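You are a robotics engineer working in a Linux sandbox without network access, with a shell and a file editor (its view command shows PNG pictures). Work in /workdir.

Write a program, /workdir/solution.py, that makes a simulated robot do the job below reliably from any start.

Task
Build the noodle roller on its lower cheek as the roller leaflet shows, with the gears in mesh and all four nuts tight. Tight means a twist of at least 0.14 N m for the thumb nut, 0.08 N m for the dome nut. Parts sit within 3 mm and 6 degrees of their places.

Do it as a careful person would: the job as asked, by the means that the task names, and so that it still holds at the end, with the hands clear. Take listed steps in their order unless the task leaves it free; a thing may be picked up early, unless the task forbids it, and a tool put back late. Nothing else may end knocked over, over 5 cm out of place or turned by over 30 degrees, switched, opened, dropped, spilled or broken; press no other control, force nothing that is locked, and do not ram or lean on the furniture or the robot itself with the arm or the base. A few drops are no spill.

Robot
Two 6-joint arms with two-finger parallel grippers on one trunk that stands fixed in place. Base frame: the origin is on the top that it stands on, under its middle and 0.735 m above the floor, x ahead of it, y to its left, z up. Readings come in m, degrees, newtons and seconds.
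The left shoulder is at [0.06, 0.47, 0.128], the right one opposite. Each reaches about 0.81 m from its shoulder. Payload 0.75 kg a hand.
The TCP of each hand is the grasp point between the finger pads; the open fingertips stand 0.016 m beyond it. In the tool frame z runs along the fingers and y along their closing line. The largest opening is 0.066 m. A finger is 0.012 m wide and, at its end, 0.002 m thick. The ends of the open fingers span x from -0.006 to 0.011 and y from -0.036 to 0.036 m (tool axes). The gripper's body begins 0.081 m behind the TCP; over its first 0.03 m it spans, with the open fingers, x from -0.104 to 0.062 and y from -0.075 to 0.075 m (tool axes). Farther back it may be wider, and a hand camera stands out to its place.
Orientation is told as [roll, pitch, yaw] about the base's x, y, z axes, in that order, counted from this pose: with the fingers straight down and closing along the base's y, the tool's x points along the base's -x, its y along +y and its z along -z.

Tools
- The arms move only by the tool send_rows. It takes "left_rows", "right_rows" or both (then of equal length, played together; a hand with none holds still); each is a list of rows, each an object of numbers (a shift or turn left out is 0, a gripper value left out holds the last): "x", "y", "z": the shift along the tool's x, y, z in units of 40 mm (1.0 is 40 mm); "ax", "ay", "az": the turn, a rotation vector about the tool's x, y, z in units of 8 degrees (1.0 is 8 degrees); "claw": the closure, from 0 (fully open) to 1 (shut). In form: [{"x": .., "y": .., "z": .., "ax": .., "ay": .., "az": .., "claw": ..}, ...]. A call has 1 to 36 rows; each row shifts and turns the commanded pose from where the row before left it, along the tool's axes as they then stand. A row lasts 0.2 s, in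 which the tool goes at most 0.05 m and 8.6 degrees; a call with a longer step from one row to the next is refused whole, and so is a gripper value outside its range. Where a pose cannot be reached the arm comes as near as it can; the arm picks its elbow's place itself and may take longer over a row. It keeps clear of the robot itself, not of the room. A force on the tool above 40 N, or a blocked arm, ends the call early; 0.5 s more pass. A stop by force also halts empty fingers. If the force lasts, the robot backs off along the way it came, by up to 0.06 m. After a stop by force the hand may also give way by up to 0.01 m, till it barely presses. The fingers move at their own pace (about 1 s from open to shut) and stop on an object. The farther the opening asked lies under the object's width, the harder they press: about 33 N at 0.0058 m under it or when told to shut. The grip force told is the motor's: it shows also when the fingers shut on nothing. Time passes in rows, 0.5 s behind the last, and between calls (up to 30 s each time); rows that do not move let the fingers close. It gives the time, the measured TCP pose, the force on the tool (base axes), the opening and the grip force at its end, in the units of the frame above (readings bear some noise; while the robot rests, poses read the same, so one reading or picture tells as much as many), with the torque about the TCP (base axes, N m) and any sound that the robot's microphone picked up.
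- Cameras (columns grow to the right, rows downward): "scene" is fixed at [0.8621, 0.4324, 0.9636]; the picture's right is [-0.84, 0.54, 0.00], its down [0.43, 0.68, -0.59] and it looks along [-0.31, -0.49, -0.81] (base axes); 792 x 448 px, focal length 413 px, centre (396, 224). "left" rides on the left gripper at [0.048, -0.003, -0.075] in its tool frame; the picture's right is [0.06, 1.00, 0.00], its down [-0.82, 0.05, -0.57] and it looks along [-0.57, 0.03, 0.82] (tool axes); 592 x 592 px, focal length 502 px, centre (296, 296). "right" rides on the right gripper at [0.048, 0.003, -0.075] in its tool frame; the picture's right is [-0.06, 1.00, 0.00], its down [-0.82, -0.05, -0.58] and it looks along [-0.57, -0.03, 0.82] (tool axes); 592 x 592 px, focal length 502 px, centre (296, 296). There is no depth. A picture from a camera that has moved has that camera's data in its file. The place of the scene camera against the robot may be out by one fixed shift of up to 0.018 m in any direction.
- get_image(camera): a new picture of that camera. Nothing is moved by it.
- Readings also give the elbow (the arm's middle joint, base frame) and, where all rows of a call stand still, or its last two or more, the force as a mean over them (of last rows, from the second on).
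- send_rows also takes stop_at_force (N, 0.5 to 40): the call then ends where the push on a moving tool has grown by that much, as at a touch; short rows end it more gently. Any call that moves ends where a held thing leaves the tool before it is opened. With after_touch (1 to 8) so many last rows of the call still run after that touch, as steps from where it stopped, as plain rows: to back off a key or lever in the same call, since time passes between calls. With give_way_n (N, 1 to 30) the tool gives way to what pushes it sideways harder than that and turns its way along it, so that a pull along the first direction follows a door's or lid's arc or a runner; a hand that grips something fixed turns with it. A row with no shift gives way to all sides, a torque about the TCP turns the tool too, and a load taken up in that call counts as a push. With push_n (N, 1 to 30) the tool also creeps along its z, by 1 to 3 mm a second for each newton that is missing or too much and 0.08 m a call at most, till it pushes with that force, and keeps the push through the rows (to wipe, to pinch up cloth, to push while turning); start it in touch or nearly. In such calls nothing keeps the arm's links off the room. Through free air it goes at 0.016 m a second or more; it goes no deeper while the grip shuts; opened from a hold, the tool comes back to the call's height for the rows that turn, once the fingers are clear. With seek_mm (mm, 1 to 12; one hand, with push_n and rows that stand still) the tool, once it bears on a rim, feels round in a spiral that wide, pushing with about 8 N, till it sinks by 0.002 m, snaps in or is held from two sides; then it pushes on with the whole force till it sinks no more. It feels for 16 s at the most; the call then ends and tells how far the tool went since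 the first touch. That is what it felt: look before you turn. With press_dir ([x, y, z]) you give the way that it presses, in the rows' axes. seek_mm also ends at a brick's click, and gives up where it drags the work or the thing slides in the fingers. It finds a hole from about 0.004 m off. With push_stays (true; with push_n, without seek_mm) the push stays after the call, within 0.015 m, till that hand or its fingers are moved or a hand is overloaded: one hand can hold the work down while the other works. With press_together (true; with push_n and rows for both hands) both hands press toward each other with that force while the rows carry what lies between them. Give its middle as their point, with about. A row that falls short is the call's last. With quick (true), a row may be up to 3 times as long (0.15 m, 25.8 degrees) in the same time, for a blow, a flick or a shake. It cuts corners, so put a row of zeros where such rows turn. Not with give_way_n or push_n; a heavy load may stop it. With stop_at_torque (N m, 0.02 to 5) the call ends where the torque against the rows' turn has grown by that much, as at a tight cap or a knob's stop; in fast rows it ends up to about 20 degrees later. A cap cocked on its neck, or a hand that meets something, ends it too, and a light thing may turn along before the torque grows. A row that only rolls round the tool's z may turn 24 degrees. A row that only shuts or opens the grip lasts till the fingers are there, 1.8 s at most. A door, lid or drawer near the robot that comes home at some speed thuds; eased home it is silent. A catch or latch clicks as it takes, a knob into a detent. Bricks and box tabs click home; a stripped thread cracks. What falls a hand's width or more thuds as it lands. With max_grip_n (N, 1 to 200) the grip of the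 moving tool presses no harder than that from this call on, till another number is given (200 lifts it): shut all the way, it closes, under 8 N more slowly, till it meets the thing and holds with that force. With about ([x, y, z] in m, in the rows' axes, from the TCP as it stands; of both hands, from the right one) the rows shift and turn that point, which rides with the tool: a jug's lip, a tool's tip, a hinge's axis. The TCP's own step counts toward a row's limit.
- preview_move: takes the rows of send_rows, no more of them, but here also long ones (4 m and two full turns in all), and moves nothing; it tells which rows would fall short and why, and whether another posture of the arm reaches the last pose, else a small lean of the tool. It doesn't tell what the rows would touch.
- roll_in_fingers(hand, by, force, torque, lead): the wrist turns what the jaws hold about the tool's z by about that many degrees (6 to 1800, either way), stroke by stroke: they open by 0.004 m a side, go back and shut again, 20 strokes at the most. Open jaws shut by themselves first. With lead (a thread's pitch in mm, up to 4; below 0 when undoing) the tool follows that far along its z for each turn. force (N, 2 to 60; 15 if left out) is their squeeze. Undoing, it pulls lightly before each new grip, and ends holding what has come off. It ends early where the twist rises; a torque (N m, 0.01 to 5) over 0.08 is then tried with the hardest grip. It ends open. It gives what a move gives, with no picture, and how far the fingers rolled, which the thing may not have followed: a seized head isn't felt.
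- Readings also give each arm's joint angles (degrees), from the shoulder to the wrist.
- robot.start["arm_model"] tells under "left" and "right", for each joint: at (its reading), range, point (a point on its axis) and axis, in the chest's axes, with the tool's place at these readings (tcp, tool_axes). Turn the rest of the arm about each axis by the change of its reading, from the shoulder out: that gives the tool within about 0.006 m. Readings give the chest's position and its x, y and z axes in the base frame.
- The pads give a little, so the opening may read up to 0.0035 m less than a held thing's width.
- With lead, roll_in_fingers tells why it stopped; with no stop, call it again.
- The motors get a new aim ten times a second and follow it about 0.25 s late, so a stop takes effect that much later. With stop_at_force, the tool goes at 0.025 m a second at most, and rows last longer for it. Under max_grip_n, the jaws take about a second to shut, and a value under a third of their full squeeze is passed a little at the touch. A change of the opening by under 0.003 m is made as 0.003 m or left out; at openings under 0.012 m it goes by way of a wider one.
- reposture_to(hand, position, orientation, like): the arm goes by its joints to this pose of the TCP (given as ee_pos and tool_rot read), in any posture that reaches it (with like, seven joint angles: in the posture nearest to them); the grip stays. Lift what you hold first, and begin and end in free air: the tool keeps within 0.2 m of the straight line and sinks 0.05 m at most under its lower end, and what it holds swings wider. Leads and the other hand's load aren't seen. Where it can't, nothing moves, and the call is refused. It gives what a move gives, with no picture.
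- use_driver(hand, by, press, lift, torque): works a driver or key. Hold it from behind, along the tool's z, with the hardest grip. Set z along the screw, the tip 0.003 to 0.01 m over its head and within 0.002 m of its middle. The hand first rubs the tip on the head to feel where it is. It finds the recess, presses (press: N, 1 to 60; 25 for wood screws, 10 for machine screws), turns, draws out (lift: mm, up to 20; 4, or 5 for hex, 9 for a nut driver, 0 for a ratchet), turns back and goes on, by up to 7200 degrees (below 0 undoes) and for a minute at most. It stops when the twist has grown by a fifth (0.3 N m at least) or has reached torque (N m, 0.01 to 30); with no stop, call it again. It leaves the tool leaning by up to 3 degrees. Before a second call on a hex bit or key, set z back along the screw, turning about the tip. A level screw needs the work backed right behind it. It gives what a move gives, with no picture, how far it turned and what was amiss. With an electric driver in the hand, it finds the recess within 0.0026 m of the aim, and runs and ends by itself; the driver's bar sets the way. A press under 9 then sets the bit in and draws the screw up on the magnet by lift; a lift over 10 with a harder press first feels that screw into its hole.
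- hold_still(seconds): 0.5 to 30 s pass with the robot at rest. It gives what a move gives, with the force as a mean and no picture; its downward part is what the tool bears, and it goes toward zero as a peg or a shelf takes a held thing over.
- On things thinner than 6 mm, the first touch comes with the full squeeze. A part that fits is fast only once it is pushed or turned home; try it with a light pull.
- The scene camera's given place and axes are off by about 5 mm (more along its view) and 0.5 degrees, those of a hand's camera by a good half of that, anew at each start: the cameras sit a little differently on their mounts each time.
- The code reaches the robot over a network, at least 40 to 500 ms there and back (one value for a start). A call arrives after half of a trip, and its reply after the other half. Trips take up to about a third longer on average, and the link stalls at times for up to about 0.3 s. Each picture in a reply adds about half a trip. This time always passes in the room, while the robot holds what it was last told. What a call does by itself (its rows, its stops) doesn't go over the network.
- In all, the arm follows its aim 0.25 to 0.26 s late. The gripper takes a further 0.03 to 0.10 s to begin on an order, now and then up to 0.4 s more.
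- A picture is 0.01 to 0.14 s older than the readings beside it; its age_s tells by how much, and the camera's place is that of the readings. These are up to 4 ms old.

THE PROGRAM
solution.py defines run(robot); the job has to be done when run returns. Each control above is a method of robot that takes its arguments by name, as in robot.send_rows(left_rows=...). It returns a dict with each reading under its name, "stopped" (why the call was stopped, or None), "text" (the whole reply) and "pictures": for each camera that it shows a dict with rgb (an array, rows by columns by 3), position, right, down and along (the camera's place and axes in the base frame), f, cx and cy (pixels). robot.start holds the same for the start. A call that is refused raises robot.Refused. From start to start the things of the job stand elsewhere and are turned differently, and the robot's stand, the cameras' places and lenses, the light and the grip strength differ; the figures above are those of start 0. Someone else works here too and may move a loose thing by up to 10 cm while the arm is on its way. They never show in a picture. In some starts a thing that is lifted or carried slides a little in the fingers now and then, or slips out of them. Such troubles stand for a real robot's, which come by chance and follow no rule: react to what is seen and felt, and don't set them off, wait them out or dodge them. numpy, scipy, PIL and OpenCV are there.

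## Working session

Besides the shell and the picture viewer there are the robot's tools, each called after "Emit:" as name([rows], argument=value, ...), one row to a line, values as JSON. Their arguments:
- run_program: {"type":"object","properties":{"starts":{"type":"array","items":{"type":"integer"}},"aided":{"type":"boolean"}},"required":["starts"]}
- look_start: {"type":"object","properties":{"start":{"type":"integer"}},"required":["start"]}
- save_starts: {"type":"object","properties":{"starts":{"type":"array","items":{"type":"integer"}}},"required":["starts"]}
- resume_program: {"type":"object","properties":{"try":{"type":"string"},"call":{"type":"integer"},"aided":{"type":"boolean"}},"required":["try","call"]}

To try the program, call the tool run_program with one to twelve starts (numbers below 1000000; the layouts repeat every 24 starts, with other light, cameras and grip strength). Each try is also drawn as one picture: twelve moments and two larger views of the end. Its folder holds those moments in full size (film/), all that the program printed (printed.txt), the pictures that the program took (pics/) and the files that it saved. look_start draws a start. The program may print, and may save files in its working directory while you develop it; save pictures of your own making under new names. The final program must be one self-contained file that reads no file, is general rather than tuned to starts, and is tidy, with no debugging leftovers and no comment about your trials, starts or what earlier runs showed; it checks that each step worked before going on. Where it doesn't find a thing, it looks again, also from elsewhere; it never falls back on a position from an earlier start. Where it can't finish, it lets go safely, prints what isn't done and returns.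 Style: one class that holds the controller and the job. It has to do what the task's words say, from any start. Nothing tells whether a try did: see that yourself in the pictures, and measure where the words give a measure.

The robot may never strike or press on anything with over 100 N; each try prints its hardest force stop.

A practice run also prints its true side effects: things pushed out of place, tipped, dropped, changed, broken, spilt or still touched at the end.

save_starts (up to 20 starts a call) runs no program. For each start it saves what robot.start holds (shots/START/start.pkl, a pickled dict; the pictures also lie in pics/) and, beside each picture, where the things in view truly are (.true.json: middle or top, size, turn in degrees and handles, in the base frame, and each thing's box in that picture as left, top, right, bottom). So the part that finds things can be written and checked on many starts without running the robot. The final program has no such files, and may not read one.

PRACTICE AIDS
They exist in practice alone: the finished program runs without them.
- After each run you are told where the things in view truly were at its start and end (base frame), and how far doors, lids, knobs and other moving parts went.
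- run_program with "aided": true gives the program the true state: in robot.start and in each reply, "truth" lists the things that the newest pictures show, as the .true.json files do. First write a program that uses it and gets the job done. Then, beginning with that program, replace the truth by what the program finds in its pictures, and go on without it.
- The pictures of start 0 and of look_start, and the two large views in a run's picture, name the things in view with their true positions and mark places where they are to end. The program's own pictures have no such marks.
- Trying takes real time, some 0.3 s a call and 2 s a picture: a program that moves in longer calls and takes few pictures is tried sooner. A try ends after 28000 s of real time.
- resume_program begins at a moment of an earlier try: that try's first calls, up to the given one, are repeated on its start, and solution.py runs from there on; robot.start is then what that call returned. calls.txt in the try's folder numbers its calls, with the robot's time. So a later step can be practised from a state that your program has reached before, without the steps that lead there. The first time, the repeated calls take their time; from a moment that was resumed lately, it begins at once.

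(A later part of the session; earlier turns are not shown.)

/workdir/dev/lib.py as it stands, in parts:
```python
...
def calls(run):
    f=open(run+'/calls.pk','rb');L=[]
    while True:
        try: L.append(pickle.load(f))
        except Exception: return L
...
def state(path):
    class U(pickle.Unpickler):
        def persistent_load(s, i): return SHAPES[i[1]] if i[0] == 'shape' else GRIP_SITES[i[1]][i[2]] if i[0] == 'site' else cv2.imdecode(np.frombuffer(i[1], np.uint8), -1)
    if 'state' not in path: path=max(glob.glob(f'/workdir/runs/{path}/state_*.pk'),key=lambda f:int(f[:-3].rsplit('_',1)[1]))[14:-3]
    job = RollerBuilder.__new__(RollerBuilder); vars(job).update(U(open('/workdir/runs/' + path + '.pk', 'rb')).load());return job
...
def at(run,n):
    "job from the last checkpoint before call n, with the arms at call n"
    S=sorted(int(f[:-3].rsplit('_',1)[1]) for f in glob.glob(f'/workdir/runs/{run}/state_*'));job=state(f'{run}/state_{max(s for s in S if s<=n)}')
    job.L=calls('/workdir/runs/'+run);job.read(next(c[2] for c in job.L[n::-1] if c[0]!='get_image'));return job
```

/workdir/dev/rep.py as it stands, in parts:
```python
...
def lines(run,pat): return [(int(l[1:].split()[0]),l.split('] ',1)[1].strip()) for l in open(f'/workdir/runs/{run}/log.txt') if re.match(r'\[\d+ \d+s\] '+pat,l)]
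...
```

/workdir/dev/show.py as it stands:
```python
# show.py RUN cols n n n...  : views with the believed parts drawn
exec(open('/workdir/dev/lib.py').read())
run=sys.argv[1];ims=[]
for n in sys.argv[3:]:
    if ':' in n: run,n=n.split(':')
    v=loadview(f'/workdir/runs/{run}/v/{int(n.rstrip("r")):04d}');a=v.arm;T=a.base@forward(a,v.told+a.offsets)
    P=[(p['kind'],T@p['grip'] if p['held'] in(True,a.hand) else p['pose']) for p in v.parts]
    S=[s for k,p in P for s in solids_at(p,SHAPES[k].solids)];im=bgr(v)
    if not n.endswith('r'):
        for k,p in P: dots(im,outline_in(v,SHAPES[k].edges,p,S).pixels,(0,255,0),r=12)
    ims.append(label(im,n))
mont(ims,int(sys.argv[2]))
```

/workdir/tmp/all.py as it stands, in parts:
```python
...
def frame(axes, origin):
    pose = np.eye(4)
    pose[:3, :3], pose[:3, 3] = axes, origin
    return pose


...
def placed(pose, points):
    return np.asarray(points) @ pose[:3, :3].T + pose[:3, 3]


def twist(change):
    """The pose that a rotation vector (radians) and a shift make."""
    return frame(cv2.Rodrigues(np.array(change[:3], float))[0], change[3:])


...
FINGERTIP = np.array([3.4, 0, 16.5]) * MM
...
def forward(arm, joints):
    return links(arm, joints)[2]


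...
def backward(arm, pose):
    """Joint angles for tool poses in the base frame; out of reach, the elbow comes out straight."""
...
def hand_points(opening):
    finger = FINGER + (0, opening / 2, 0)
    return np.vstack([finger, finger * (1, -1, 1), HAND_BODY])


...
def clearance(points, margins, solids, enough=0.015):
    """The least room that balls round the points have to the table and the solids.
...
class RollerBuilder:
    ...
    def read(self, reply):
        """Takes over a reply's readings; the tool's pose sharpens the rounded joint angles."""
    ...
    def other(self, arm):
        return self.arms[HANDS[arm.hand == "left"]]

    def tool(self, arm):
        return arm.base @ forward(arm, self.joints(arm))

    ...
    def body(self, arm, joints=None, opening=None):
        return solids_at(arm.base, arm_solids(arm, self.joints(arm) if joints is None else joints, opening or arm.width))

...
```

```bash
cd /workdir && sed -n '/CHECK crank/,$p' runs/024_start48/log.txt | grep -v -E ' roll | low ' | cut -c1-165 | head -90
```

```text
[982 1984s] CHECK crank
[987 2009s] pick crank left L-48 c29 stage [ 0.27 -0.07  0.01] 0.62
[993 2017s] grip crank [ 0.28 22.2  -0.02  8.08  0.1  -3.81] 0.70 0.0151
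[994 2024s]   !! send_rows ['the left forearm leant on something, up to 13 N', 'stopped in row 27 (left hand): the arm was blocked (forearm on something outside); th
[994 2024s] TROUBLE the left arm reported: stopped in row 27 (left hand): the arm was blocked (forearm on something outside); the commanded pose is now the measured 
[999 2034s] grip crank [ 0.13 -0.09 -1.11 -0.95 -0.43  0.28] 0.60 0.0151
[1014 2060s] confirm crank [-0.33 -1.    0.17  2.94  2.78  1.18] 0.71
[1019 2080s] pick crank left L-48 c29 stage [13.58 -0.82  0.  ] 0.38
[1023 2088s] TROUBLE the fingers missed the crank
[1033 2104s] confirm crank [ 0.79 -2.53  0.15 -0.17  1.18 -1.76] 0.23
[1033 2104s] detect crank 0.7 [ 62. 216.  21.]
[1037 2128s] pick crank left L-48 c29 stage [ 0.84 -0.54  0.04] 0.51
[1042 2135s] grip crank [-0.38 21.22 -3.33  7.08 -0.06 -2.72] 0.64 0.0151
[1043 2142s]   !! send_rows ['the left forearm leant on something, up to 21 N', 'stopped in row 24 (left hand): the arm was blocked (forearm on something outside); t
[1043 2142s] TROUBLE the left arm reported: stopped in row 24 (left hand): the arm was blocked (forearm on something outside); the commanded pose is now the measured
[1048 2152s] grip crank [-0.45  0.14  3.3  -1.74 -0.22  0.09] 0.68 0.0149
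[1063 2178s] confirm crank [-1.07 -4.34  1.86  0.8   4.39 -0.02] 0.71
[1068 2203s] pick crank left L-54 c30 stage [-1.34  0.21 -0.04] 0.56
[1075 2212s] grip crank [ 0.15 16.37  5.81  0.32  0.11 -1.31] 0.69 0.0151
[1078 2222s] grip crank [-0.02  0.13  1.09 -1.78  0.22  0.  ] 0.68 0.0151
[1092 2247s] confirm crank [ 0.56 -1.    0.18  1.14  4.75 -4.42] 0.81
[1097 2260s] pick crank left L-44 c10  [ 0.95 -0.79  0.02] 0.57
[1102 2267s] grip crank [ 0.38  0.88 -0.84 -0.54  0.17  0.22] 0.52 0.0153
[1106 2273s] grip crank [ 0.22 -1.27  1.1  -0.02 -0.08 -0.06] 0.64 0.0153
[1106 2273s] see [ 0.28  0.37 -0.28  0.1  -0.09 -0.01] 0.66 A [ 0.05 -0.19  0.07  1.52  0.06 -0.09] O [ 0.35 -0.38 -0.3 ] M [ 0.58 -0.28]
[1117 2290s] see [-0.06  0.04 -0.03 -0.02 -0.03 -0.03] 0.70 A [ 0.07 -0.11  0.12  1.02  0.06  0.04] O [-0.06 -0.26 -0.04] M [ 0.37 -0.46]
[1117 2290s] seated crank [0.41 0.18 0.17] yaw 2.8
[1117 2290s] CHECK dome nut
[1122 2304s] pick dome nut left L45 c5  [-0.54  0.71 -0.01] 0.69
[1128 2312s] grip dome nut [-0.1   0.76 -0.   -0.51 -0.01 -1.17] 0.85 0.0206
[1133 2321s] grip dome nut [ 0.02  0.02 -0.    0.13 -0.04  0.07] 0.76 0.0206
[1133 2321s] see [ 0.    0.2  -0.   -0.03 -0.01 -0.03] 0.74 A [ 0.05 -0.02 -0.    1.08  0.09  0.09] O [ 0.1  -0.24  0.07] M [ 0.5  -0.39]
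[1142 2337s] see [ 0.31  0.04  0.   -0.04  0.02 -0.08] 0.76 A [-0.09 -0.01  0.03  1.31  0.25 -0.14] O [ 0.27 -0.14 -0.09] M [ 0.34 -0.09]
[1142 2337s] seated dome nut [-0.2  -0.22  5.53] yaw 0.0
[1142 2337s] CHECK screw
[1142 2337s] screw right 27 c49
[1146 2368s] see [-0.05 -0.1   0.    0.14  0.13 -0.26] 0.66 A [-0.2  -0.09  0.29  0.64  0.29  0.64] O [-0.43 -0.12  0.71] M [ 0.31 -0.14]
[1146 2368s] height [0.59 0.11 4.83] was 5.5
[1156 2384s] see [-0.12  0.13  0.   -0.25  0.08 -0.95] 0.68 A [ 0.14 -0.17 -0.19  1.2   0.73 -0.33] O [ 0.02  0.61 -0.7 ] M [0. 0.]
[1156 2384s] height [-0.81 -0.59  5.49] was 4.8
[1176 2419s] stroke -41 41 bite 8.5 q3 40 rise 1.0
[1181 2434s] see [ 0.01 -0.02  0.   -0.12  0.15 -0.44] 0.74 A [ 0.01 -0.24  0.49 -0.26  0.94 -0.35] O [-0.55  0.46 -0.34] M [ 0. -0.]
[1181 2434s] height [ 0.   -0.09  5.04] was 5.1
[1191 2454s] stroke -41 41 bite 8.5 q3 41 rise 0.6
[1195 2460s] see [-0.07  0.18 -0.    0.01 -0.14 -0.53] 0.72 A [-0.04 -0.51  0.24 -0.15  1.14 -0.23] O [-0.73  1.05 -0.37] M [0. 0.]
[1195 2460s] height [-0.91 -0.13  5.63] was 4.8
[1205 2479s] stroke -41 41 bite 8.5 q3 41 rise 0.7
[1210 2493s] see [-0.16  0.09  0.   -0.33  0.49 -0.52] 0.73 A [-0.3  -0.22  0.35 -0.26  0.38 -0.17] O [ 0.02  0.71 -0.32] M [0. 0.]
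[1210 2493s] height [-0.41  0.3   5.32] was 5.2
[1220 2512s] stroke -41 41 bite 8.5 q3 40 rise -0.4
[1231 2553s] see [ 0.01  0.13 -0.    0.06  0.01 -0.46] 0.71 A [-0.07 -0.38  0.3  -0.04 -0.89 -0.52] O [-0.08 -0.11 -0.63] M [0. 0.]
[1231 2553s] height [-0.56 -0.07  3.24] was 3.7
[1241 2572s] stroke -41 41 bite 7.0 q3 42 rise -2.0
[1245 2578s] see [-0.04  0.08 -0.   -0.03  0.19 -0.33] 0.74 A [ 0.02 -0.24  0.32 -0.32 -0.09 -0.18] O [-0.17  0.44 -0.08] M [ 0. -0.]
[1245 2578s] height [-0.33 -0.28  2.94] was 3.0
[1255 2597s] stroke -41 41 bite 7.0 q3 41 rise -2.0
[1260 2609s] see [ 0.16 -0.1   0.    0.14 -0.19 -0.57] 0.76 A [ 0.37 -0.4   0.28 -0.38  0.56 -0.29] O [-0.05  0.73 -0.71] M [-0. -0.]
[1260 2609s] height [-0.36 -0.73  3.13] was 2.5
[1270 2628s] stroke -41 41 bite 7.0 q3 41 rise -2.0
[1289 2707s] see [-0.02  0.05  0.   -0.04  0.1  -0.63] 0.73 A [ 0.26 -0.44  0.34 -0.54 -0.49 -0.48] O [ 0.14  0.19 -0.76] M [-0. -0.]
[1289 2707s] height [-0.33 -0.55  0.09] was 0.0
[1299 2726s] stroke -6 24 bite 7.0 q3 36 rise -2.0
[1301 2729s]  twist 104 - 91 w20.7 [-0.   -1.81 -0.2 ]
[1302 2730s]  twist 86 - 91 w20.6 [-0.04 -2.53  0.22]
[1303 2731s]  twist 22 - 91 w20.6 [-0.18 -3.34  0.59]
[1304 2733s]  twist -16 - 91 w20.6 [-0.4  -3.43  0.79]
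[1315 2752s] stroke -6 24 bite 7.0 q3 36 rise -2.0
[1317 2755s]  twist 180 - 91 w20.6 [-0.64 -1.91 -0.01]
[1318 2756s]  twist 72 - 91 w20.6 [-0.74 -2.76  0.59]
[1319 2757s]  twist 82 - 91 w20.6 [-0.87 -3.46  1.11]
[1320 2758s]  twist -7 - 91 w20.6 [-1.37 -3.74  1.48]
[1331 2778s] stroke -6 24 bite 7.0 q3 37 rise -2.0
[1333 2781s]  twist 103 - 91 w20.6 [-0.18 -1.96 -0.  ]
[1334 2782s]  twist 23 - 91 w20.6 [-0.57 -2.64  0.48]
[1335 2783s]  twist 86 - 91 w20.6 [-1.01 -3.41  0.99]
[1336 2784s]  twist 96 - 91 w20.6 [-1.28 -4.19  1.43]
[1347 2804s] stroke -6 24 bite 7.0 q3 36 rise -2.0
[1349 2807s]  twist 164 - 91 w20.6 [-0.66 -2.07  0.02]
[1350 2808s]  twist 49 - 91 w20.6 [-0.95 -2.85  0.43]
[1351 2809s]  twist 119 - 91 w20.6 [-1.37 -3.36  0.83]
[1352 2811s]  twist 43 - 91 w20.6 [-1.64 -3.8   1.21]
[1363 2830s] stroke -41 41 bite 7.0 q3 42 rise -2.0
[1368 2842s] see [ 0.17  0.06  0.   -0.1   0.2  -0.59] 0.74 A [ 0.16 -0.42  0.11 -0.8  -0.91 -0.4 ] O [ 0.08  0.17 -0.73] M [-0.  0.]
[1368 2842s] height [-0.45 -0.51 -0.59] was 0.0
[1378 2861s] stroke -6 24 bite 7.0 q3 39 rise -2.0
[1380 2864s]  twist 16 - 93 w20.6 [-0.51 -2.29  0.1 ]
[1381 2865s]  twist 38 - 93 w20.6 [-0.94 -3.54  0.62]
[1382 2866s]  twist 38 - 93 w20.6 [-1.39 -4.59  1.38]
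[1383 2868s]  twist 78 - 93 w20.4 [-2.   -5.4   1.87]
[1394 2887s] stroke -6 24 bite 7.0 q3 38 rise -2.0
```

```bash
cd /workdir && cat dev/tw.py dev/near.py; python3 dev/tw.py 024_start48 1289 1316 | cut -c1-200 | head -40; tail -30 runs/024_start48/log.txt | grep -v '^ ' | cut -c1-160 | head -20
```

```text
# tw.py RUN a b : per call tool yaw, tip, width, grip, torque, force
exec(open('/workdir/dev/lib.py').read())
run,a,b=sys.argv[1],int(sys.argv[2]),int(sys.argv[3])
job=state(run);L=calls('/workdir/runs/'+run);off=int(os.environ.get('OFF',0));p0=None
for n in range(a,b+1):
    name,k,o=L[n-off]
    if name=='get_image': continue
    job.read(o);h=k.get('hand') or ('left' if 'left_rows' in k else 'right');arm=job.arms[h];T=job.tool(arm)
    print(n,h[0],'r%d'%len(k.get(h+'_rows',[])),'yaw %.1f'%heading(T[:3,1]),'tip',(placed(T,FINGERTIP*(0,0,1))*1e3).round(1),'w%.1f'%(arm.width*1e3),'g%.0f'%o[h+'_grip_force'],'T%d'%(job.wrist_torque(arm)*1e3),'F',(arm.base[:3,:3]@o[h+'_ft_force']).round(0),'t%.0f'%o['clock'])
# near.py RUN hand n... : nearest solids to the arm at these calls
exec(open('/workdir/dev/lib.py').read())
run,h=sys.argv[1:3]
for n in map(int,sys.argv[3:]):
    job=at(run,n);a=job.arms[h];J=job.joints(a);T=job.tool(a);P=hand_points(a.width)
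    r=sorted(((job.room(a,J,[so],a.width,caution=0)*1e3,i,so) for i,so in enumerate(job.obstacles(a))))[:3]
    print(n,J.round(),'tip',(placed(T,FINGERTIP)*1e3).round(),'z',T[:3,2],'torque',job.reply[h+'_torque'],[l for l in job.reply['text'].split('\n') if l.startswith(('hardest','stop'))])
    for x,_,so in r: d=distances(placed(T,P),so);print('    %.1f'%x,(so.pose[:3,3]*1e3).round(),'hand %.1f'%(d.min()*1e3),(P[d.argmin()]*1e3).round())
1290 r r5 yaw 12.4 tip [ -3.9  11.6 163.9] w29.0 g0 T51 F [-13. -11.  -5.] t2711
1291 r r4 yaw 12.1 tip [ -3.2  11.2 163.6] w29.0 g0 T103 F [-13. -10.  -4.] t2713
1292 r r4 yaw 12.1 tip [ -2.9  11.7 163.7] w29.0 g0 T130 F [-13. -12.  -4.] t2715
1293 r r4 yaw 12.1 tip [ -3.6  11.5 163.7] w29.0 g0 T81 F [-12. -10.  -2.] t2716
1294 r r4 yaw 12.1 tip [ -3.3  11.9 163.4] w29.0 g0 T76 F [-12. -11.  -2.] t2718
1295 r r4 yaw 12.2 tip [ -3.8  11.8 163.6] w29.0 g0 T111 F [-12. -10.  -2.] t2720
1296 r r4 yaw 12.2 tip [ -3.4  13.3 164.1] w29.0 g0 T69 F [-12. -10.  -1.] t2721
1297 r r4 yaw 12.2 tip [ -3.4  12.8 163.9] w29.0 g0 T64 F [-12. -10.  -2.] t2723
1298 r r4 yaw 12.3 tip [ -3.7  11.4 163.4] w29.0 g0 T54 F [-12. -11.  -3.] t2724
1299 r r4 yaw 12.4 tip [ -4.1  12.8 164.2] w29.1 g0 T108 F [-12. -10.  -2.] t2726
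1300 r r1 yaw 12.0 tip [ -1.6  11.8 164.9] w20.8 g26 T44 F [-11.  -9.  -0.] t2728
1301 r r2 yaw 4.1 tip [ -1.8  10.1 164.7] w20.7 g25 T104 F [15. 11.  5.] t2729
1302 r r2 yaw -3.8 tip [ -1.9   9.6 165. ] w20.6 g25 T86 F [16. 10.  3.] t2730
1303 r r2 yaw -11.7 tip [ -2.2   9.  165.4] w20.6 g25 T22 F [15. 10.  2.] t2731
1304 r r2 yaw -19.5 tip [ -2.6   9.1 165.6] w20.6 g24 T-16 F [15. 11.  1.] t2733
1305 r r1 yaw -19.8 tip [ -1.1   7.9 166.1] w28.3 g0 T3 F [-3. -2. -0.] t2735
1306 r r9 yaw 12.6 tip [ -5.3  15.1 165.2] w28.5 g0 T92 F [-13.  -9.  -1.] t2737
1307 r r4 yaw 12.1 tip [ -3.1  11.9 163.6] w28.6 g0 T85 F [-13. -11.  -1.] t2739
1308 r r4 yaw 12.4 tip [ -2.8  11.8 163.4] w28.6 g0 T86 F [-13. -10.  -0.] t2741
1309 r r4 yaw 12.3 tip [ -2.9  11.8 163.4] w28.6 g1 T98 F [-13. -10.  -2.] t2742
1310 r r4 yaw 12.3 tip [ -3.4  11.4 163.3] w28.6 g0 T34 F [-12. -11.  -2.] t2744
1311 r r4 yaw 12.5 tip [ -3.5  12.4 163.8] w28.5 g0 T73 F [-13. -10.  -2.] t2746
1312 r r4 yaw 12.2 tip [ -3.3  11.8 163.6] w28.6 g0 T40 F [-12. -11.  -1.] t2747
1313 r r4 yaw 12.2 tip [ -2.9  11.6 163.2] w28.6 g0 T79 F [-11.  -9.  -1.] t2749
1314 r r4 yaw 12.5 tip [ -3.1  11.7 163.2] w28.6 g0 T89 F [-12. -11.  -1.] t2750
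1315 r r4 yaw 12.1 tip [ -2.8  11.7 163.3] w28.6 g0 T97 F [-12. -12.  -1.] t2752
1316 r r1 yaw 12.0 tip [ -0.6  10.7 164. ] w20.6 g26 T100 F [-12. -10.  -1.] t2754
TimeoutError: cap

[1561 3171s] CHECK end
```

```bash
cd /workdir && python3 dev/show.py 024_start48 2 1288 1289 1367 1368; python3 dev/near.py 024_start48 right 1299 1304 1383 | head -20
```

```text
1299 [ 37.  44.  36.  24.  88. 117.] tip [ -5.  16. 166.] z [-0.09  0.45 -0.89] torque [0.05, -0.13, 0.05] ['stops so far: 2']
    -2.3 [  2.  15. 176.] hand -2.3 [ 6. 15.  7.]
    -0.2 [  1.  15. 157.] hand -0.2 [-2. 15. 16.]
    0.5 [  2.  15. 184.] hand 0.5 [12. 15.  2.]
1304 [ 40.  28.  64.  15.  60. 146.] tip [ -2.  12. 167.] z [ 0.2   0.47 -0.86] torque [-0.03, 0.35, 0.16] ['stops so far: 2']
    -2.8 [  2.  15. 176.] hand -2.8 [10. 10. 10.]
    -0.1 [-32.  17. 162.] hand -0.1 [ -2. -11.  16.]
    0.1 [  2.  15. 184.] hand 0.1 [12. 10.  2.]
1383 [ 40.  26.  68.  15.  57. 146.] tip [ -4.   8. 167.] z [ 0.22  0.48 -0.85] torque [-0.08, 0.23, 0.2] ['stops so far: 2']
    -2.0 [  2.  15. 176.] hand -2.0 [ 9. 10. 14.]
    2.1 [-32.  17. 162.] hand 2.1 [  3. -11.  16.]
    2.6 [  2.  15. 184.] hand 2.6 [11. 10.  7.]
```

View /workdir/tmp/a.jpg

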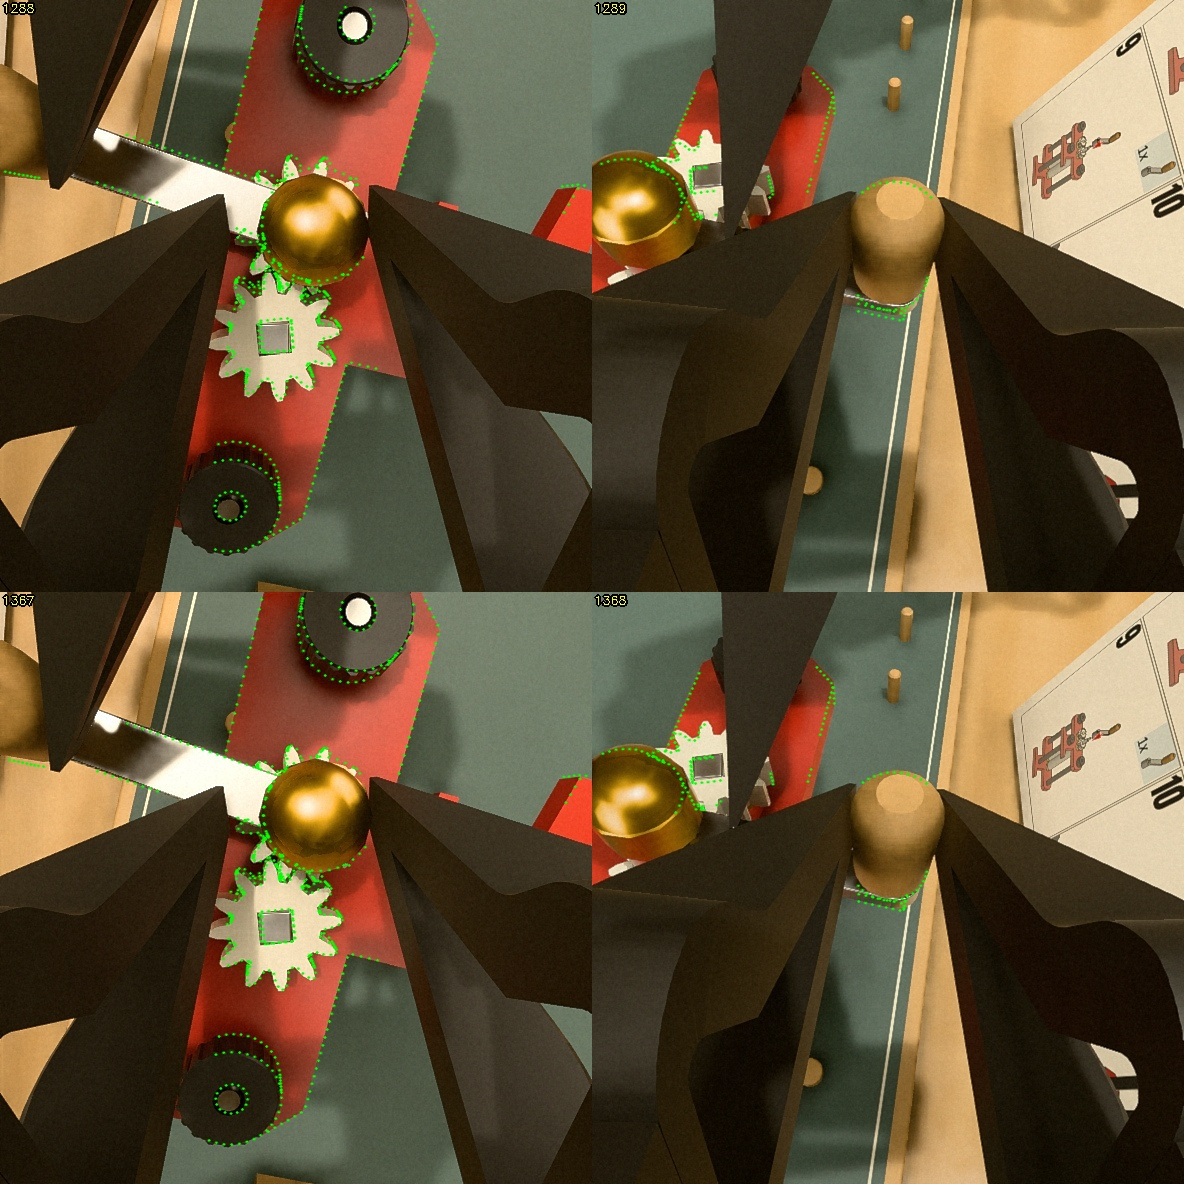

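```bash
cd /workdir && cat > tmp/cmd.py <<'E'
exec(open('/workdir/dev/lib.py').read())
run,a,b=sys.argv[1],int(sys.argv[2]),int(sys.argv[3])
job=at(run,a);L=job.L;A={}
for i,(name,k,o) in enumerate(L[:b+1]):
    if name=='reposture_to': A[k['hand']]=frame(Rotation.from_euler('xyz',k['orientation'],degrees=True).as_matrix()*(-1,1,-1),k['position'])
    for h in A:
        R=k.get(h+'_rows',[])
        for w in R: A[h]=A[h]@twist(np.r_[np.radians([8*w.get(c,0) for c in('ax','ay','az')]),[.04*w.get(c,0) for c in 'xyz']])
        if R and i>=a:
            job.read(o);arm=job.arms[h];c=backward(arm,A[h]);T=job.tool(arm);C=arm.base@forward(arm,c+arm.offsets)
            oth=job.other(arm)
            print(i,h[0],'r%d'%len(R),'told',arm.told.round(1),'cmd-',(c-arm.told).round(1),'tip',(placed(T,FINGERTIP*(0,0,1))*1e3).round(1),'cmd',(placed(C,FINGERTIP*(0,0,1))*1e3).round(1),'room %.0f'%(1e3*clearance(placed(T,hand_points(arm.width)),0,job.body(oth),.1)))
print({h:a.offsets for h,a in job.arms.items()})
E
python3 tmp/cmd.py 024_start48 1152 1181 | cut -c1-190; python3 tmp/cmd.py 024_start48 1290 1296 | cut -c1-190
```

```text
1152 l r1 told [41.6 27.2 78.7 67.5 42.1 99. ] cmd- [-0.1 -1.1 -0.9 -0.2 -0.2  0.4] tip [-55.  11. 176.] cmd [-52.1  10.8 195. ] room 100
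1153 r r1 told [ 38.   -5.8 106.9   9.3  51.7 -13.5] cmd- [ 0.6 -0.5 -1.7 -1.9  0.3  1.6] tip [ -99.6 -124.4  187.3] cmd [ -95.3 -121.6  202. ] room 100
1154 r r23 told [ 35.8  40.6  37.9  24.7  88.8 123.8] cmd- [-0.1  2.4 -9.6 -0.9  4.   2.3] tip [ -4.2   7.8 182.7] cmd [  4.2   9.3 209.7] room 13
1157 r r1 told [ 35.7  40.8  37.5  24.8  89.4 123.8] cmd- [-0.1  2.3 -9.2 -1.   3.4  2.4] tip [ -5.3   7.5 183.1] cmd [  4.2   9.3 209.7] room 8
1158 r r4 told [ 35.8  40.9  38.7  24.2  87.8 123.6] cmd- [ 0.2  1.  -6.9 -1.   2.7  1.8] tip [ -1.4   7.8 175.5] cmd [  4.1  10.4 202.4] room 10
1159 r r4 told [ 35.7  40.5  39.3  24.2  87.2 123.5] cmd- [ 0.2  1.3 -7.5 -1.1  3.3  1.9] tip [ -0.8   7.8 176. ] cmd [  4.2  10.2 203.4] room 10
1160 r r4 told [ 35.8  40.2  39.8  24.3  87.  123.1] cmd- [ 0.2  1.5 -8.  -1.2  3.5  2.2] tip [ -2.    7.8 176.3] cmd [  4.2  10.1 204.2] room 9
1161 r r4 told [ 35.7  40.7  38.7  24.1  87.8 123.4] cmd- [ 0.2  1.  -6.9 -1.2  2.7  1.9] tip [ -1.2   7.4 177.4] cmd [  4.3  10.  204.4] room 10
1162 r r4 told [ 35.8  40.6  39.   24.2  87.4 123.3] cmd- [ 0.2  1.1 -7.2 -1.2  3.1  2. ] tip [ -0.8   8.  176.7] cmd [  4.5   9.9 204.6] room 10
1163 r r4 told [ 35.7  40.5  38.9  24.1  87.6 123.4] cmd- [ 0.2  1.1 -7.1 -1.2  2.9  1.9] tip [ -0.9   7.2 177.9] cmd [  4.5   9.8 205.2] room 11
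1164 r r4 told [ 35.7  40.2  39.7  24.1  87.  123.3] cmd- [ 0.2  1.4 -7.9 -1.1  3.4  2. ] tip [ -0.9   7.2 176.8] cmd [  4.6   9.8 205. ] room 10
1165 r r4 told [ 35.8  40.4  39.4  24.1  87.4 123.2] cmd- [ 0.2  1.3 -7.6 -1.2  3.   2.1] tip [ -1.7   7.3 176.7] cmd [  4.7   9.8 205. ] room 10
1166 r r4 told [ 35.7  40.4  39.1  23.9  87.5 123.4] cmd- [ 0.3  1.2 -7.3 -1.1  2.9  1.9] tip [ -0.6   6.5 177.6] cmd [  4.8   9.8 205.1] room 11
1167 r r4 told [ 36.   40.9  41.1  24.6  84.6 122.5] cmd- [ 0.7  1.1 -7.  -1.3  3.2  2.2] tip [  0.8  13.7 164.3] cmd [  2.5  19.7 190.8] room 6
1168 r r4 told [ 36.6  40.5  41.5  24.4  84.3 122.8] cmd- [ 0.3  1.5 -7.5 -1.2  3.5  1.9] tip [ -3.3  17.  165.4] cmd [  1.3  20.7 190.7] room 2
1169 r r4 told [ 36.4  40.8  41.2  24.7  84.6 123. ] cmd- [-0.2  1.3 -7.2 -1.6  3.2  1.7] tip [ -3.1  16.7 165. ] cmd [  6.5  15.7 189.5] room 3
1170 r r4 told [ 36.4  41.1  40.5  24.1  85.  122.9] cmd- [ 0.2  1.1 -6.5 -1.5  2.9  2. ] tip [ -1.   15.5 164.9] cmd [  5.1  17.2 188.8] room 5
1171 r r4 told [ 36.4  40.9  40.9  24.   84.8 122.7] cmd- [ 0.2  1.3 -6.9 -1.3  3.1  2.1] tip [ -1.   14.8 164.5] cmd [  5.1  17.2 188.7] room 5
1172 r r4 told [ 36.3  41.   40.7  24.   85.  123.2] cmd- [ 0.2  1.2 -6.7 -1.3  2.9  1.7] tip [ -0.7  14.5 164.3] cmd [  5.1  17.2 188.4] room 5
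1173 r r4 told [ 36.3  40.8  41.1  24.2  84.8 122.7] cmd- [ 0.2  1.4 -7.1 -1.3  3.1  2.1] tip [ -1.3  14.5 164.2] cmd [  5.1  17.2 188. ] room 4
1174 r r4 told [ 36.2  40.4  41.9  24.3  84.1 122.9] cmd- [ 0.3  1.9 -7.9 -1.4  3.8  1.9] tip [ -0.8  14.2 164.4] cmd [  5.1  17.2 187.5] room 5
1175 r r4 told [ 36.1  40.7  41.6  24.9  84.3 122.4] cmd- [ 0.4  1.7 -7.5 -1.7  3.6  2.2] tip [ -0.6  14.6 164.3] cmd [  5.1  17.3 186.6] room 5
1176 r r4 told [ 36.2  40.9  41.   24.4  84.8 123. ] cmd- [ 0.6  1.5 -6.9 -1.3  3.1  1.7] tip [ -0.5  14.4 164.4] cmd [  2.8  19.4 186.4] room 5
1177 r r11 told [ 36.4  40.9  40.9  24.4  84.5 163.4] cmd- [ 0.1  0.5 -6.3 -1.2  3.3  2.1] tip [ -0.8  16.5 165.8] cmd [  3.1  16.7 194.4] room 11
1178 r r10 told [ 36.6  40.6  40.5  24.6  83.9 163.1] cmd- [-0.1  0.7 -5.9 -1.4  3.9  2.4] tip [ -0.6  20.2 171.6] cmd [  3.1  16.7 194.4] room 11
1179 r r4 told [ 36.6  41.   40.7  25.2  84.6 109.8] cmd- [-0.1  0.4 -6.1 -1.9  3.2  0.9] tip [ -4.5  20.3 166.5] cmd [  3.1  16.7 194.4] room 5
{'left': array([ 0.81,  0.52, -0.53, -4.27, -1.56,  0.59]), 'right': array([ 0.93,  0.57, -0.56, -1.1 , -1.7 , -0.47])}
1290 r r5 told [ 35.5  43.2  37.   26.2  89.3 117.3] cmd- [ 0.1  1.7 -7.7 -1.3  3.1  2.3] tip [ -3.9  11.6 163.9] cmd [  3.8  12.9 187.1] room 10
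1291 r r4 told [ 35.5  43.   37.4  26.   88.9 117.4] cmd- [ 0.3  1.9 -8.  -1.1  3.4  2.1] tip [ -3.2  11.2 163.6] cmd [  1.7  15.1 186.4] room 11
1292 r r4 told [ 35.5  43.5  36.4  26.   89.5 117.7] cmd- [ 0.3  1.5 -7.  -1.   2.8  1.8] tip [ -2.9  11.7 163.7] cmd [  1.6  15.3 185.9] room 10
1293 r r4 told [ 35.6  42.6  38.2  26.   88.3 117.2] cmd- [ 0.3  2.4 -8.8 -1.1  4.   2.3] tip [ -3.6  11.5 163.7] cmd [  1.8  15.1 185.6] room 10
1294 r r4 told [ 35.6  42.9  37.6  26.   88.6 117.3] cmd- [ 0.3  2.2 -8.2 -1.2  3.7  2.1] tip [ -3.3  11.9 163.4] cmd [  1.9  15.2 184.8] room 10
1295 r r4 told [ 35.6  43.3  36.7  26.   89.4 117.6] cmd- [ 0.3  1.8 -7.3 -1.2  3.   1.9] tip [ -3.8  11.8 163.6] cmd [  1.8  15.2 184.5] room 10
1296 r r4 told [ 35.7  43.4  36.5  25.9  89.2 117.7] cmd- [ 0.2  1.7 -7.1 -1.2  3.2  1.8] tip [ -3.4  13.3 164.1] cmd [  1.9  15.2 184.2] room 9
{'left': array([ 0.81,  0.52, -0.53, -4.27, -1.56,  0.59]), 'right': array([ 0.93,  0.57, -0.56, -1.1 , -1.7 , -0.47])}
```

```bash
cd /workdir && cat > tmp/cmd2.py <<'E'
exec(open('/workdir/dev/rep.py').read())
for run in sys.argv[1:]:
    C=lines(run,'CHECK');S=[(n,m) for (n,k),(m,_) in zip(C,C[1:]) if 'screw' in k]
    job=state(run);L=calls('/workdir/runs/'+run);A={};X={s:[] for s in S};ST={n for n,_ in lines(run,'stroke')}
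    for i,(name,k,o) in enumerate(L):
        if name=='reposture_to': A[k['hand']]=frame(Rotation.from_euler('xyz',k['orientation'],degrees=True).as_matrix()*(-1,1,-1),k['position'])
        for h in A:
            R=k.get(h+'_rows',[])
            for w in R: A[h]=A[h]@twist(np.r_[np.radians([8*w.get(c,0) for c in('ax','ay','az')]),[.04*w.get(c,0) for c in 'xyz']])
            if R and i in ST:
                job.read(o);arm=job.arms[h];c=backward(arm,A[h]);T=job.tool(arm)
                for s in S:
                    if s[0]<i<=s[1]: X[s].append(np.r_[arm.told[2],c[2],c-arm.told,1e3*clearance(placed(T,hand_points(arm.width)),0,job.body(job.other(arm)),.1)])
    for j,s in enumerate(S):
        if X[s] and (np.median(X[s],0)[0]<46 or j>2): print(run[4:],j,s[1]-s[0],len(X[s]),np.median(X[s],0).round(1))
E
export OMP_NUM_THREADS=1; (python3 tmp/cmd2.py 024_start{43,44,45,47,48} > tmp/o1 2>&1 &  python3 tmp/cmd2.py 024_start{50,52,54,56,58,61} > tmp/o2 2>&1; wait); cat tmp/o1 tmp/o2 | cut -c1-150 | head -50
```

```text
start43 0 79 6 [ 34.3  34.6   0.1  -1.2   0.2   0.2  -0.6   0.  100. ]
start43 3 138 7 [32.9 32.8 -0.1 -0.8 -0.4  0.1 -0.1  0.3 15.1]
start44 0 70 6 [ 30.9  29.3  -0.1  -0.2  -1.8  -0.1   0.4  -0.2 100. ]
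start44 2 68 5 [ 36.   33.7  -0.1  -0.   -2.3  -0.    1.   -0.1 100. ]
start44 3 127 5 [36.5 36.1  0.1 -1.2 -0.4 -0.1  0.1  0.3  4.2]
start45 0 100 6 [ 35.7  33.    0.2   0.4  -3.    0.2   1.    0.4 100. ]
start45 1 79 7 [ 44.   42.8  -0.1  -0.6  -1.3  -0.    0.4   0.  100. ]
start47 0 69 6 [ 34.6  33.7   0.1  -0.7  -1.1   0.    0.4   0.3 100. ]
start47 3 211 16 [40.3 40.6  0.1 -1.4  0.1 -0.  -0.2  0.4  3.8]
start48 0 152 13 [ 34.7  32.8   0.   -0.2  -1.8  -0.1   0.6   0.4 100. ]
start48 1 138 14 [ 32.6  30.8   0.3  -0.9  -1.5  -0.    0.3  -0.4 100. ]
start48 3 419 24 [39.2 29.7  0.3  2.1 -7.6 -1.4  3.3  2.1  9.3]
start50 0 303 19 [ 37.   36.5   0.1  -0.5  -1.    0.1   0.    0.4 100. ]
start50 1 74 6 [ 34.5  33.7  -0.   -0.3  -1.5  -0.    0.2  -0.1 100. ]
start50 2 67 5 [ 44.5  44.4   0.3  -0.7  -0.   -0.   -0.3   0.1 100. ]
start50 3 266 15 [37.9 35.3  0.1  0.2 -2.5 -0.1  0.8  1.1 11.6]
start50 4 244 20 [47.8 46.3  0.  -0.2 -1.7  0.1  0.5  0.4 10. ]
start52 0 70 5 [ 32.7  32.5   0.1  -0.8  -0.5   0.1  -0.1   0.1 100. ]
start52 3 135 6 [47.4 47.7  0.1 -1.  -0.   0.2 -0.6  0.1 10.6]
start54 0 144 9 [ 36.8  36.6   0.1  -0.2  -1.7   0.    0.5  -0.3 100. ]
start54 3 172 12 [37.8 35.6  0.3 -0.8 -2.3 -0.8  0.7  0.5 13. ]
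start56 0 198 15 [ 37.2  37.3   0.1  -1.4   0.    0.3  -0.2   0.  100. ]
start56 2 97 9 [ 40.3  40.5   0.   -1.2  -0.2   0.2  -0.1  -0.  100. ]
start58 1 71 4 [ 34.5  32.1  -0.1   0.2  -2.9   0.    1.   -0.1 100. ]
start58 3 173 9 [53.7 53.6  0.1 -1.  -0.4  0.3 -0.2  0.4 12.7]
start61 0 68 6 [ 39.1  38.   -0.1  -0.4  -1.    0.1  -0.   -0.1 100. ]
start61 3 128 10 [33.9 33.  -0.3 -0.3 -1.   0.2 -0.1  0.2 11.8]
```

```bash
cd /workdir && python3 tmp/cmd.py 024_start48 560 1154 | grep ' r r' | awk 'NR<4 || ($1>=598 && $1<=616) || NR%14==0' | cut -c1-170 | head -40; python3 - <<'E'
exec(open('/workdir/dev/lib.py').read())
L=calls('/workdir/runs/024_start48')
for i,(n,k,o) in enumerate(L):
    if n=='reposture_to': print(i,k['hand'],np.round(k['position'],4).tolist(),np.round(k['orientation'],2),o[k['hand']+'_ee_pos'],o[k['hand']+'_tool_rot'],[l for l in o['text'].split('\n') if not l.startswith(('left','right','chest','clock'))])
E
```

```text
560 r r4 told [ 34.8  46.4  35.5  15.5  79.4 145.1] cmd- [ 0.  -0.4 -1.2 -0.2  0.4  0.4] tip [ 59.7   0.3 136.1] cmd [ 61.1   1.  148.2] room 100
561 r r4 told [ 34.8  46.3  35.9  15.6  79.3 145. ] cmd- [-0.  -0.2 -1.8 -0.2  0.8  0.6] tip [ 58.8   0.3 135. ] cmd [ 61.    0.9 147.9] room 100
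562 r r9 told [ 34.8  46.1  36.5  15.8  78.7 168.1] cmd- [-0.1 -1.4 -0.8 -0.   0.4  0.4] tip [ 58.4   1.4 134.3] cmd [ 59.7   0.5 154.4] room 100
575 r r8 told [ 34.   48.6  31.5  18.   82.8 139.2] cmd- [-0.2  0.4 -2.9 -0.2  1.2  0.4] tip [ 58.2   0.6 136.1] cmd [ 62.3  -0.1 148. ] room 100
589 r r2 told [ 36.   43.1  42.   12.2  74.1 155.4] cmd- [ 0.3 -2.2 -0.2 -0.2 -0.1  0.4] tip [ 58.6   0.5 134.9] cmd [ 56.8   2.4 160.2] room 100
598 r r1 told [ 38.1  41.6  44.4   5.5  71.8 171.2] cmd- [ 0.3 -2.1 -0.9 -0.3  0.   0.5] tip [ 58.7  -0.  135. ] cmd [ 58.2   3.1 164.7] room 100
599 r r1 told [ 38.2  41.7  44.4   5.5  71.6 171.4] cmd- [ 0.3 -2.2 -0.9 -0.2  0.2  0.3] tip [ 59.    0.5 134.5] cmd [ 58.2   3.1 164.7] room 100
600 r r7 told [ 34.6  46.   36.2  15.7  79.1 145.1] cmd- [-0.2  0.  -2.1 -0.   0.8  0.4] tip [ 59.6  -0.7 136.7] cmd [ 62.9  -0.6 149. ] room 100
601 r r9 told [ 34.8  46.2  35.7  15.7  79.4 168.3] cmd- [-0.1 -1.1 -1.   0.1  0.3  0.3] tip [ 58.6   0.9 137.2] cmd [ 59.9   1.1 155.7] room 100
602 r r8 told [ 34.8  46.2  35.5  15.6  79.8 168.1] cmd- [-0.1 -1.1 -0.9  0.2 -0.1  0.5] tip [ 57.8   0.1 137.1] cmd [ 59.9   1.1 155.7] room 100
603 r r8 told [ 34.8  46.1  35.5  15.7  79.4 168.3] cmd- [-0.1 -1.  -0.9  0.1  0.3  0.3] tip [ 58.8   1.3 139.4] cmd [ 59.9   1.1 155.7] room 100
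604 r r8 told [ 34.8  45.8  35.9  15.6  79.1 168.2] cmd- [-0.1 -0.7 -1.2  0.2  0.6  0.5] tip [ 59.    1.1 141.1] cmd [ 59.9   1.1 155.7] room 100
605 r r8 told [ 35.3  45.5  35.5  16.3  78.3 159.8] cmd- [-0.6 -0.4 -0.9 -0.5  1.4  8.9] tip [ 57.    8.6 147.9] cmd [ 59.9   1.1 155.7] room 100
606 r r1 told [ 35.5  45.4  35.7  16.4  77.8 159.7] cmd- [-0.9 -0.3 -1.1 -0.6  1.9  8.9] tip [ 55.9  11.9 148.6] cmd [ 59.9   1.1 155.7] room 100
610 r r1 told [ 35.5  45.6  34.4  16.3  79.  159.9] cmd- [ 0.  -1.1 -0.7  0.1 -0.2  0.1] tip [ 55.2  11.2 153. ] cmd [ 55.9  12.9 170.6] room 100
611 r r10 told [ 33.7  47.7  32.   18.   83.5 139. ] cmd- [-0.2 -0.4 -1.7 -0.   0.3  0.3] tip [ 57.4  -4.2 141.4] cmd [ 61.2  -4.2 155.7] room 100
612 r r4 told [ 33.7  47.8  31.7  17.9  83.6 138.7] cmd- [ 0.  -0.6 -1.3  0.1  0.   0.6] tip [ 58.   -4.4 142.4] cmd [ 59.7  -2.2 156.9] room 100
613 r r4 told [ 33.7  47.8  31.5  18.2  83.4 139.1] cmd- [ 0.  -0.5 -1.4 -0.2  0.4  0.3] tip [ 58.2  -2.9 143.8] cmd [ 59.8  -2.1 157.7] room 100
614 r r4 told [ 34.   48.6  31.5  17.8  82.8 139. ] cmd- [ 0.2 -0.3 -1.6  0.1  0.2  0.4] tip [ 58.7  -0.1 135.2] cmd [ 59.2   4.  148.8] room 100
615 r r4 told [ 34.   48.7  31.6  17.9  82.6 139. ] cmd- [ 0.  -0.4 -1.7 -0.1  0.4  0.4] tip [ 59.1   0.6 134.1] cmd [ 61.1   2.2 148.4] room 100
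616 r r4 told [ 34.   48.4  32.2  17.9  82.1 138.7] cmd- [ 0.  -0.1 -2.2 -0.1  0.8  0.7] tip [ 59.2   0.5 134.4] cmd [ 61.1   2.2 148.7] room 100
620 r r2 told [ 37.4  42.7  42.5   7.9  73.4 164.1] cmd- [ 0.3 -2.4  0.2 -0.2 -0.4  1. ] tip [ 59.2   0.6 134.1] cmd [ 57.3   2.5 160.2] room 100
824 r r10 told [38.5 33.6 55.3  1.3 84.3 46.4] cmd- [ 0.2 -1.3 -0.7  0.2  0.   1. ] tip [  3.2 -62.2 135.3] cmd [  2.7 -58.6 151.7] room 100
842 r r6 told [38.4 33.7 55.   1.7 84.6  0.1] cmd- [ 0.1 -0.2 -1.7  0.1  0.4  0.3] tip [  2.5 -61.8 136.2] cmd [  5.2 -58.1 148.3] room 100
858 r r10 told [38.4 33.2 55.3  1.3 84.6 47. ] cmd- [ 0.1 -1.  -0.9  0.2 -0.   0.1] tip [  2.5 -63.5 139.5] cmd [  3.5 -60.3 154. ] room 100
874 r r1 told [39.  35.1 52.3 -0.6 87.  23.9] cmd- [ 0.3 -1.1 -0.8  0.1  0.2  0.2] tip [  5.  -63.2 136.6] cmd [  4.2 -59.6 151.2] room 100
888 r r2 told [37.9 34.2 53.9  2.9 85.2 -8.7] cmd- [ 0.2 -1.  -0.8 -0.   0.   0.5] tip [  3.9 -60.6 136.7] cmd [  4.1 -57.2 151.3] room 100
902 r r2 told [39.3 34.9 52.7 -1.  86.7 25.8] cmd- [ 0.3 -1.1 -0.6 -0.2  0.1  0.4] tip [  4.2 -62.5 136.6] cmd [  4.2 -60.1 151.2] room 100
918 r r1 told [38.2 34.7 52.9  2.2 86.2 -4.5] cmd- [ 0.2 -1.1 -0.5  0.   0.1  0.2] tip [  3.8 -60.3 138. ] cmd [  3.4 -58.1 151.5] room 100
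1129 r r13 told [ 38.   -6.  106.9   8.9  51.9 -13. ] cmd- [ 0.6 -0.4 -1.7 -1.6  0.1  1.1] tip [ -99.8 -125.7  187.8] cmd [ -95.3 -121.6  202. ] room 100
2 left [0.3827, 0.5583, 0.3821] [  0.44 -41.42  14.75] [0.3826, 0.5599, 0.3753] [0.4, -40.3, 14.9] []
4 right [0.3836, -0.5549, 0.3821] [  0.45 -41.42 -15.25] [0.3843, -0.5542, 0.3801] [0.7, -41.1, -15.6] []
607 right [0.5342, -0.0627, 0.1855] [  -8.35   26.99 -126.37] [0.5342, -0.0642, 0.1659] [-8.8, 25.0, -126.6] []
996 left [0.4313, 0.2627, 0.1109] [-24.42 -63.16  61.06] [0.4292, 0.2649, 0.0997] [-21.0, -63.4, 58.1] ['stops so far: 1']
1045 left [0.4354, 0.2526, 0.0829] [-27.46 -63.51  63.26] [0.4332, 0.2547, 0.0716] [-24.1, -63.8, 60.3] ['stops so far: 2']
```

```bash
cd /workdir && python3 tmp/cmd.py 024_start48 915 1154 | grep ' r r' | cut -c1-170 | head -30; python3 - <<'E'
exec(open('/workdir/dev/lib.py').read())
L=calls('/workdir/runs/024_start48');p=None
for i,(n,k,o) in enumerate(L[:1154]):
    if n!='get_image' and i>915:
        q=np.array(o['right_joint angles'])
        if p is not None and 'right_rows' not in k and abs(q-p).max()>.25: print(i,n,(q-p).round(1),o['stopped'])
        p=q
E
```

```text
915 r r2 told [ 37.4  34.7  53.1   4.3  86.2 -17.7] cmd- [ 0.2 -1.1 -0.7  0.1 -0.1  1. ] tip [  3.1 -60.5 136.9] cmd [  3.4 -57.2 151.6] room 100
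916 r r2 told [ 37.9  34.7  53.1   3.   86.2 -10. ] cmd- [ 0.2 -1.1 -0.7  0.1 -0.1  1.1] tip [  3.3 -60.7 136.7] cmd [  3.7 -57.7 151.6] room 100
917 r r1 told [38.2 34.7 53.1  2.2 86.1 -5. ] cmd- [ 0.2 -1.1 -0.7  0.   0.1  0.7] tip [  3.6 -60.9 136.7] cmd [  3.4 -58.1 151.5] room 100
918 r r1 told [38.2 34.7 52.9  2.2 86.2 -4.5] cmd- [ 0.2 -1.1 -0.5  0.   0.1  0.2] tip [  3.8 -60.3 138. ] cmd [  3.4 -58.1 151.5] room 100
919 r r7 told [38.5 31.8 53.2  1.7 87.4  0.4] cmd- [ 0.2 -0.3 -1.7 -0.   0.6  0.2] tip [ -2.  -64.2 162.8] cmd [ -1.5 -60.6 174.8] room 100
922 r r5 told [ 38.   -5.6 105.9   7.9  52.2 -12.1] cmd- [ 0.  -1.6  0.3  0.1 -0.3 -0.2] tip [ -95.5 -125.4  190.6] cmd [ -97.4 -126.6  201.5] room 100
923 r r1 told [ 38.1  -5.8 106.3   8.4  52.  -12.1] cmd- [-0.  -1.4 -0.1 -0.5 -0.1 -0.1] tip [ -97.4 -124.6  190.5] cmd [ -97.4 -126.6  201.5] room 100
983 r r13 told [-16.1 -26.1  95.9   1.4  71.4   0.2] cmd- [ 0.1 -0.6 -1.8 -0.4  0.5  0.7] tip [ -79.2 -502.5  364.7] cmd [ -81.7 -502.5  379.7] room 100
997 r r13 told [ 38.3  -5.9 107.6   8.8  51.1 -12.9] cmd- [ 0.2 -0.3 -1.4 -0.9  0.7  0.6] tip [-101.4 -124.6  183.1] cmd [ -98.1 -123.3  194.4] room 100
1005 r r13 told [-16.2 -25.3  96.3   1.4  71.1 -13.4] cmd- [ 0.  -1.3 -2.1 -0.6  0.6  0.6] tip [ -75.8 -504.   358. ] cmd [ -81.3 -504.5  379.9] room 100
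1015 r r2 told [-16.1 -26.   96.2   1.3  71.1  -0.1] cmd- [ 0.5 -1.  -2.4 -0.5  0.7  1. ] tip [ -78.7 -503.2  362.6] cmd [ -82.2 -501.2  384.3] room 100
1046 r r13 told [ 37.9  -5.8 108.2   9.5  51.4 -13.5] cmd- [ 0.6 -0.4 -2.  -1.6  0.4  1.2] tip [-103.3 -127.5  178.3] cmd [ -98.1 -123.3  194.4] room 100
1054 r r13 told [-16.2 -25.4  97.1   1.3  71.1 -14.2] cmd- [ 0.2 -1.2 -3.1 -0.5  0.5  0.8] tip [ -77.3 -504.1  352.3] cmd [ -81.  -504.   381.1] room 100
1064 r r13 told [ 38.2  -6.6 107.8   9.4  50.8 -12.8] cmd- [ 0.6 -0.2 -2.6 -1.7  1.   1.3] tip [-102.2 -124.1  188.7] cmd [ -96.8 -119.7  205.9] room 100
1076 r r13 told [-16.  -25.6  96.3   1.   70.9   0.1] cmd- [ 0.1 -1.4 -3.  -0.4  0.8  1. ] tip [ -76.5 -503.9  359.7] cmd [ -82.  -503.2  388.4] room 100
1093 r r13 told [ 38.6  -6.7 107.4   8.9  51.4 -12.7] cmd- [ 0.3  0.  -2.2 -1.4  0.5  0.7] tip [-103.4 -123.5  190.5] cmd [ -96.8 -120.2  204.7] room 100
1118 r r13 told [-15.9 -25.8  96.5   0.8  70.7   0.1] cmd- [-0.  -1.2 -3.2 -0.4  1.1  1.1] tip [ -77.1 -503.9  360.2] cmd [ -82.9 -503.8  388.7] room 100
1129 r r13 told [ 38.   -6.  106.9   8.9  51.9 -13. ] cmd- [ 0.6 -0.4 -1.7 -1.6  0.1  1.1] tip [ -99.8 -125.7  187.8] cmd [ -95.3 -121.6  202. ] room 100
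1153 r r1 told [ 38.   -5.8 106.9   9.3  51.7 -13.5] cmd- [ 0.6 -0.5 -1.7 -1.9  0.3  1.6] tip [ -99.6 -124.4  187.3] cmd [ -95.3 -121.6  202. ] room 100
1154 r r23 told [ 35.8  40.6  37.9  24.7  88.8 123.8] cmd- [-0.1  2.4 -9.6 -0.9  4.   2.3] tip [ -4.2   7.8 182.7] cmd [  4.2   9.3 209.7] room 13
1016 send_rows [ 0.2  0.   0.   0.  -0.3  0.   0.3] None
1094 send_rows [0.  0.3 0.  0.  0.  0.  0. ] None
1119 send_rows [-0.2  0.   0.  -0.1  0.1  0.3  0. ] None
```

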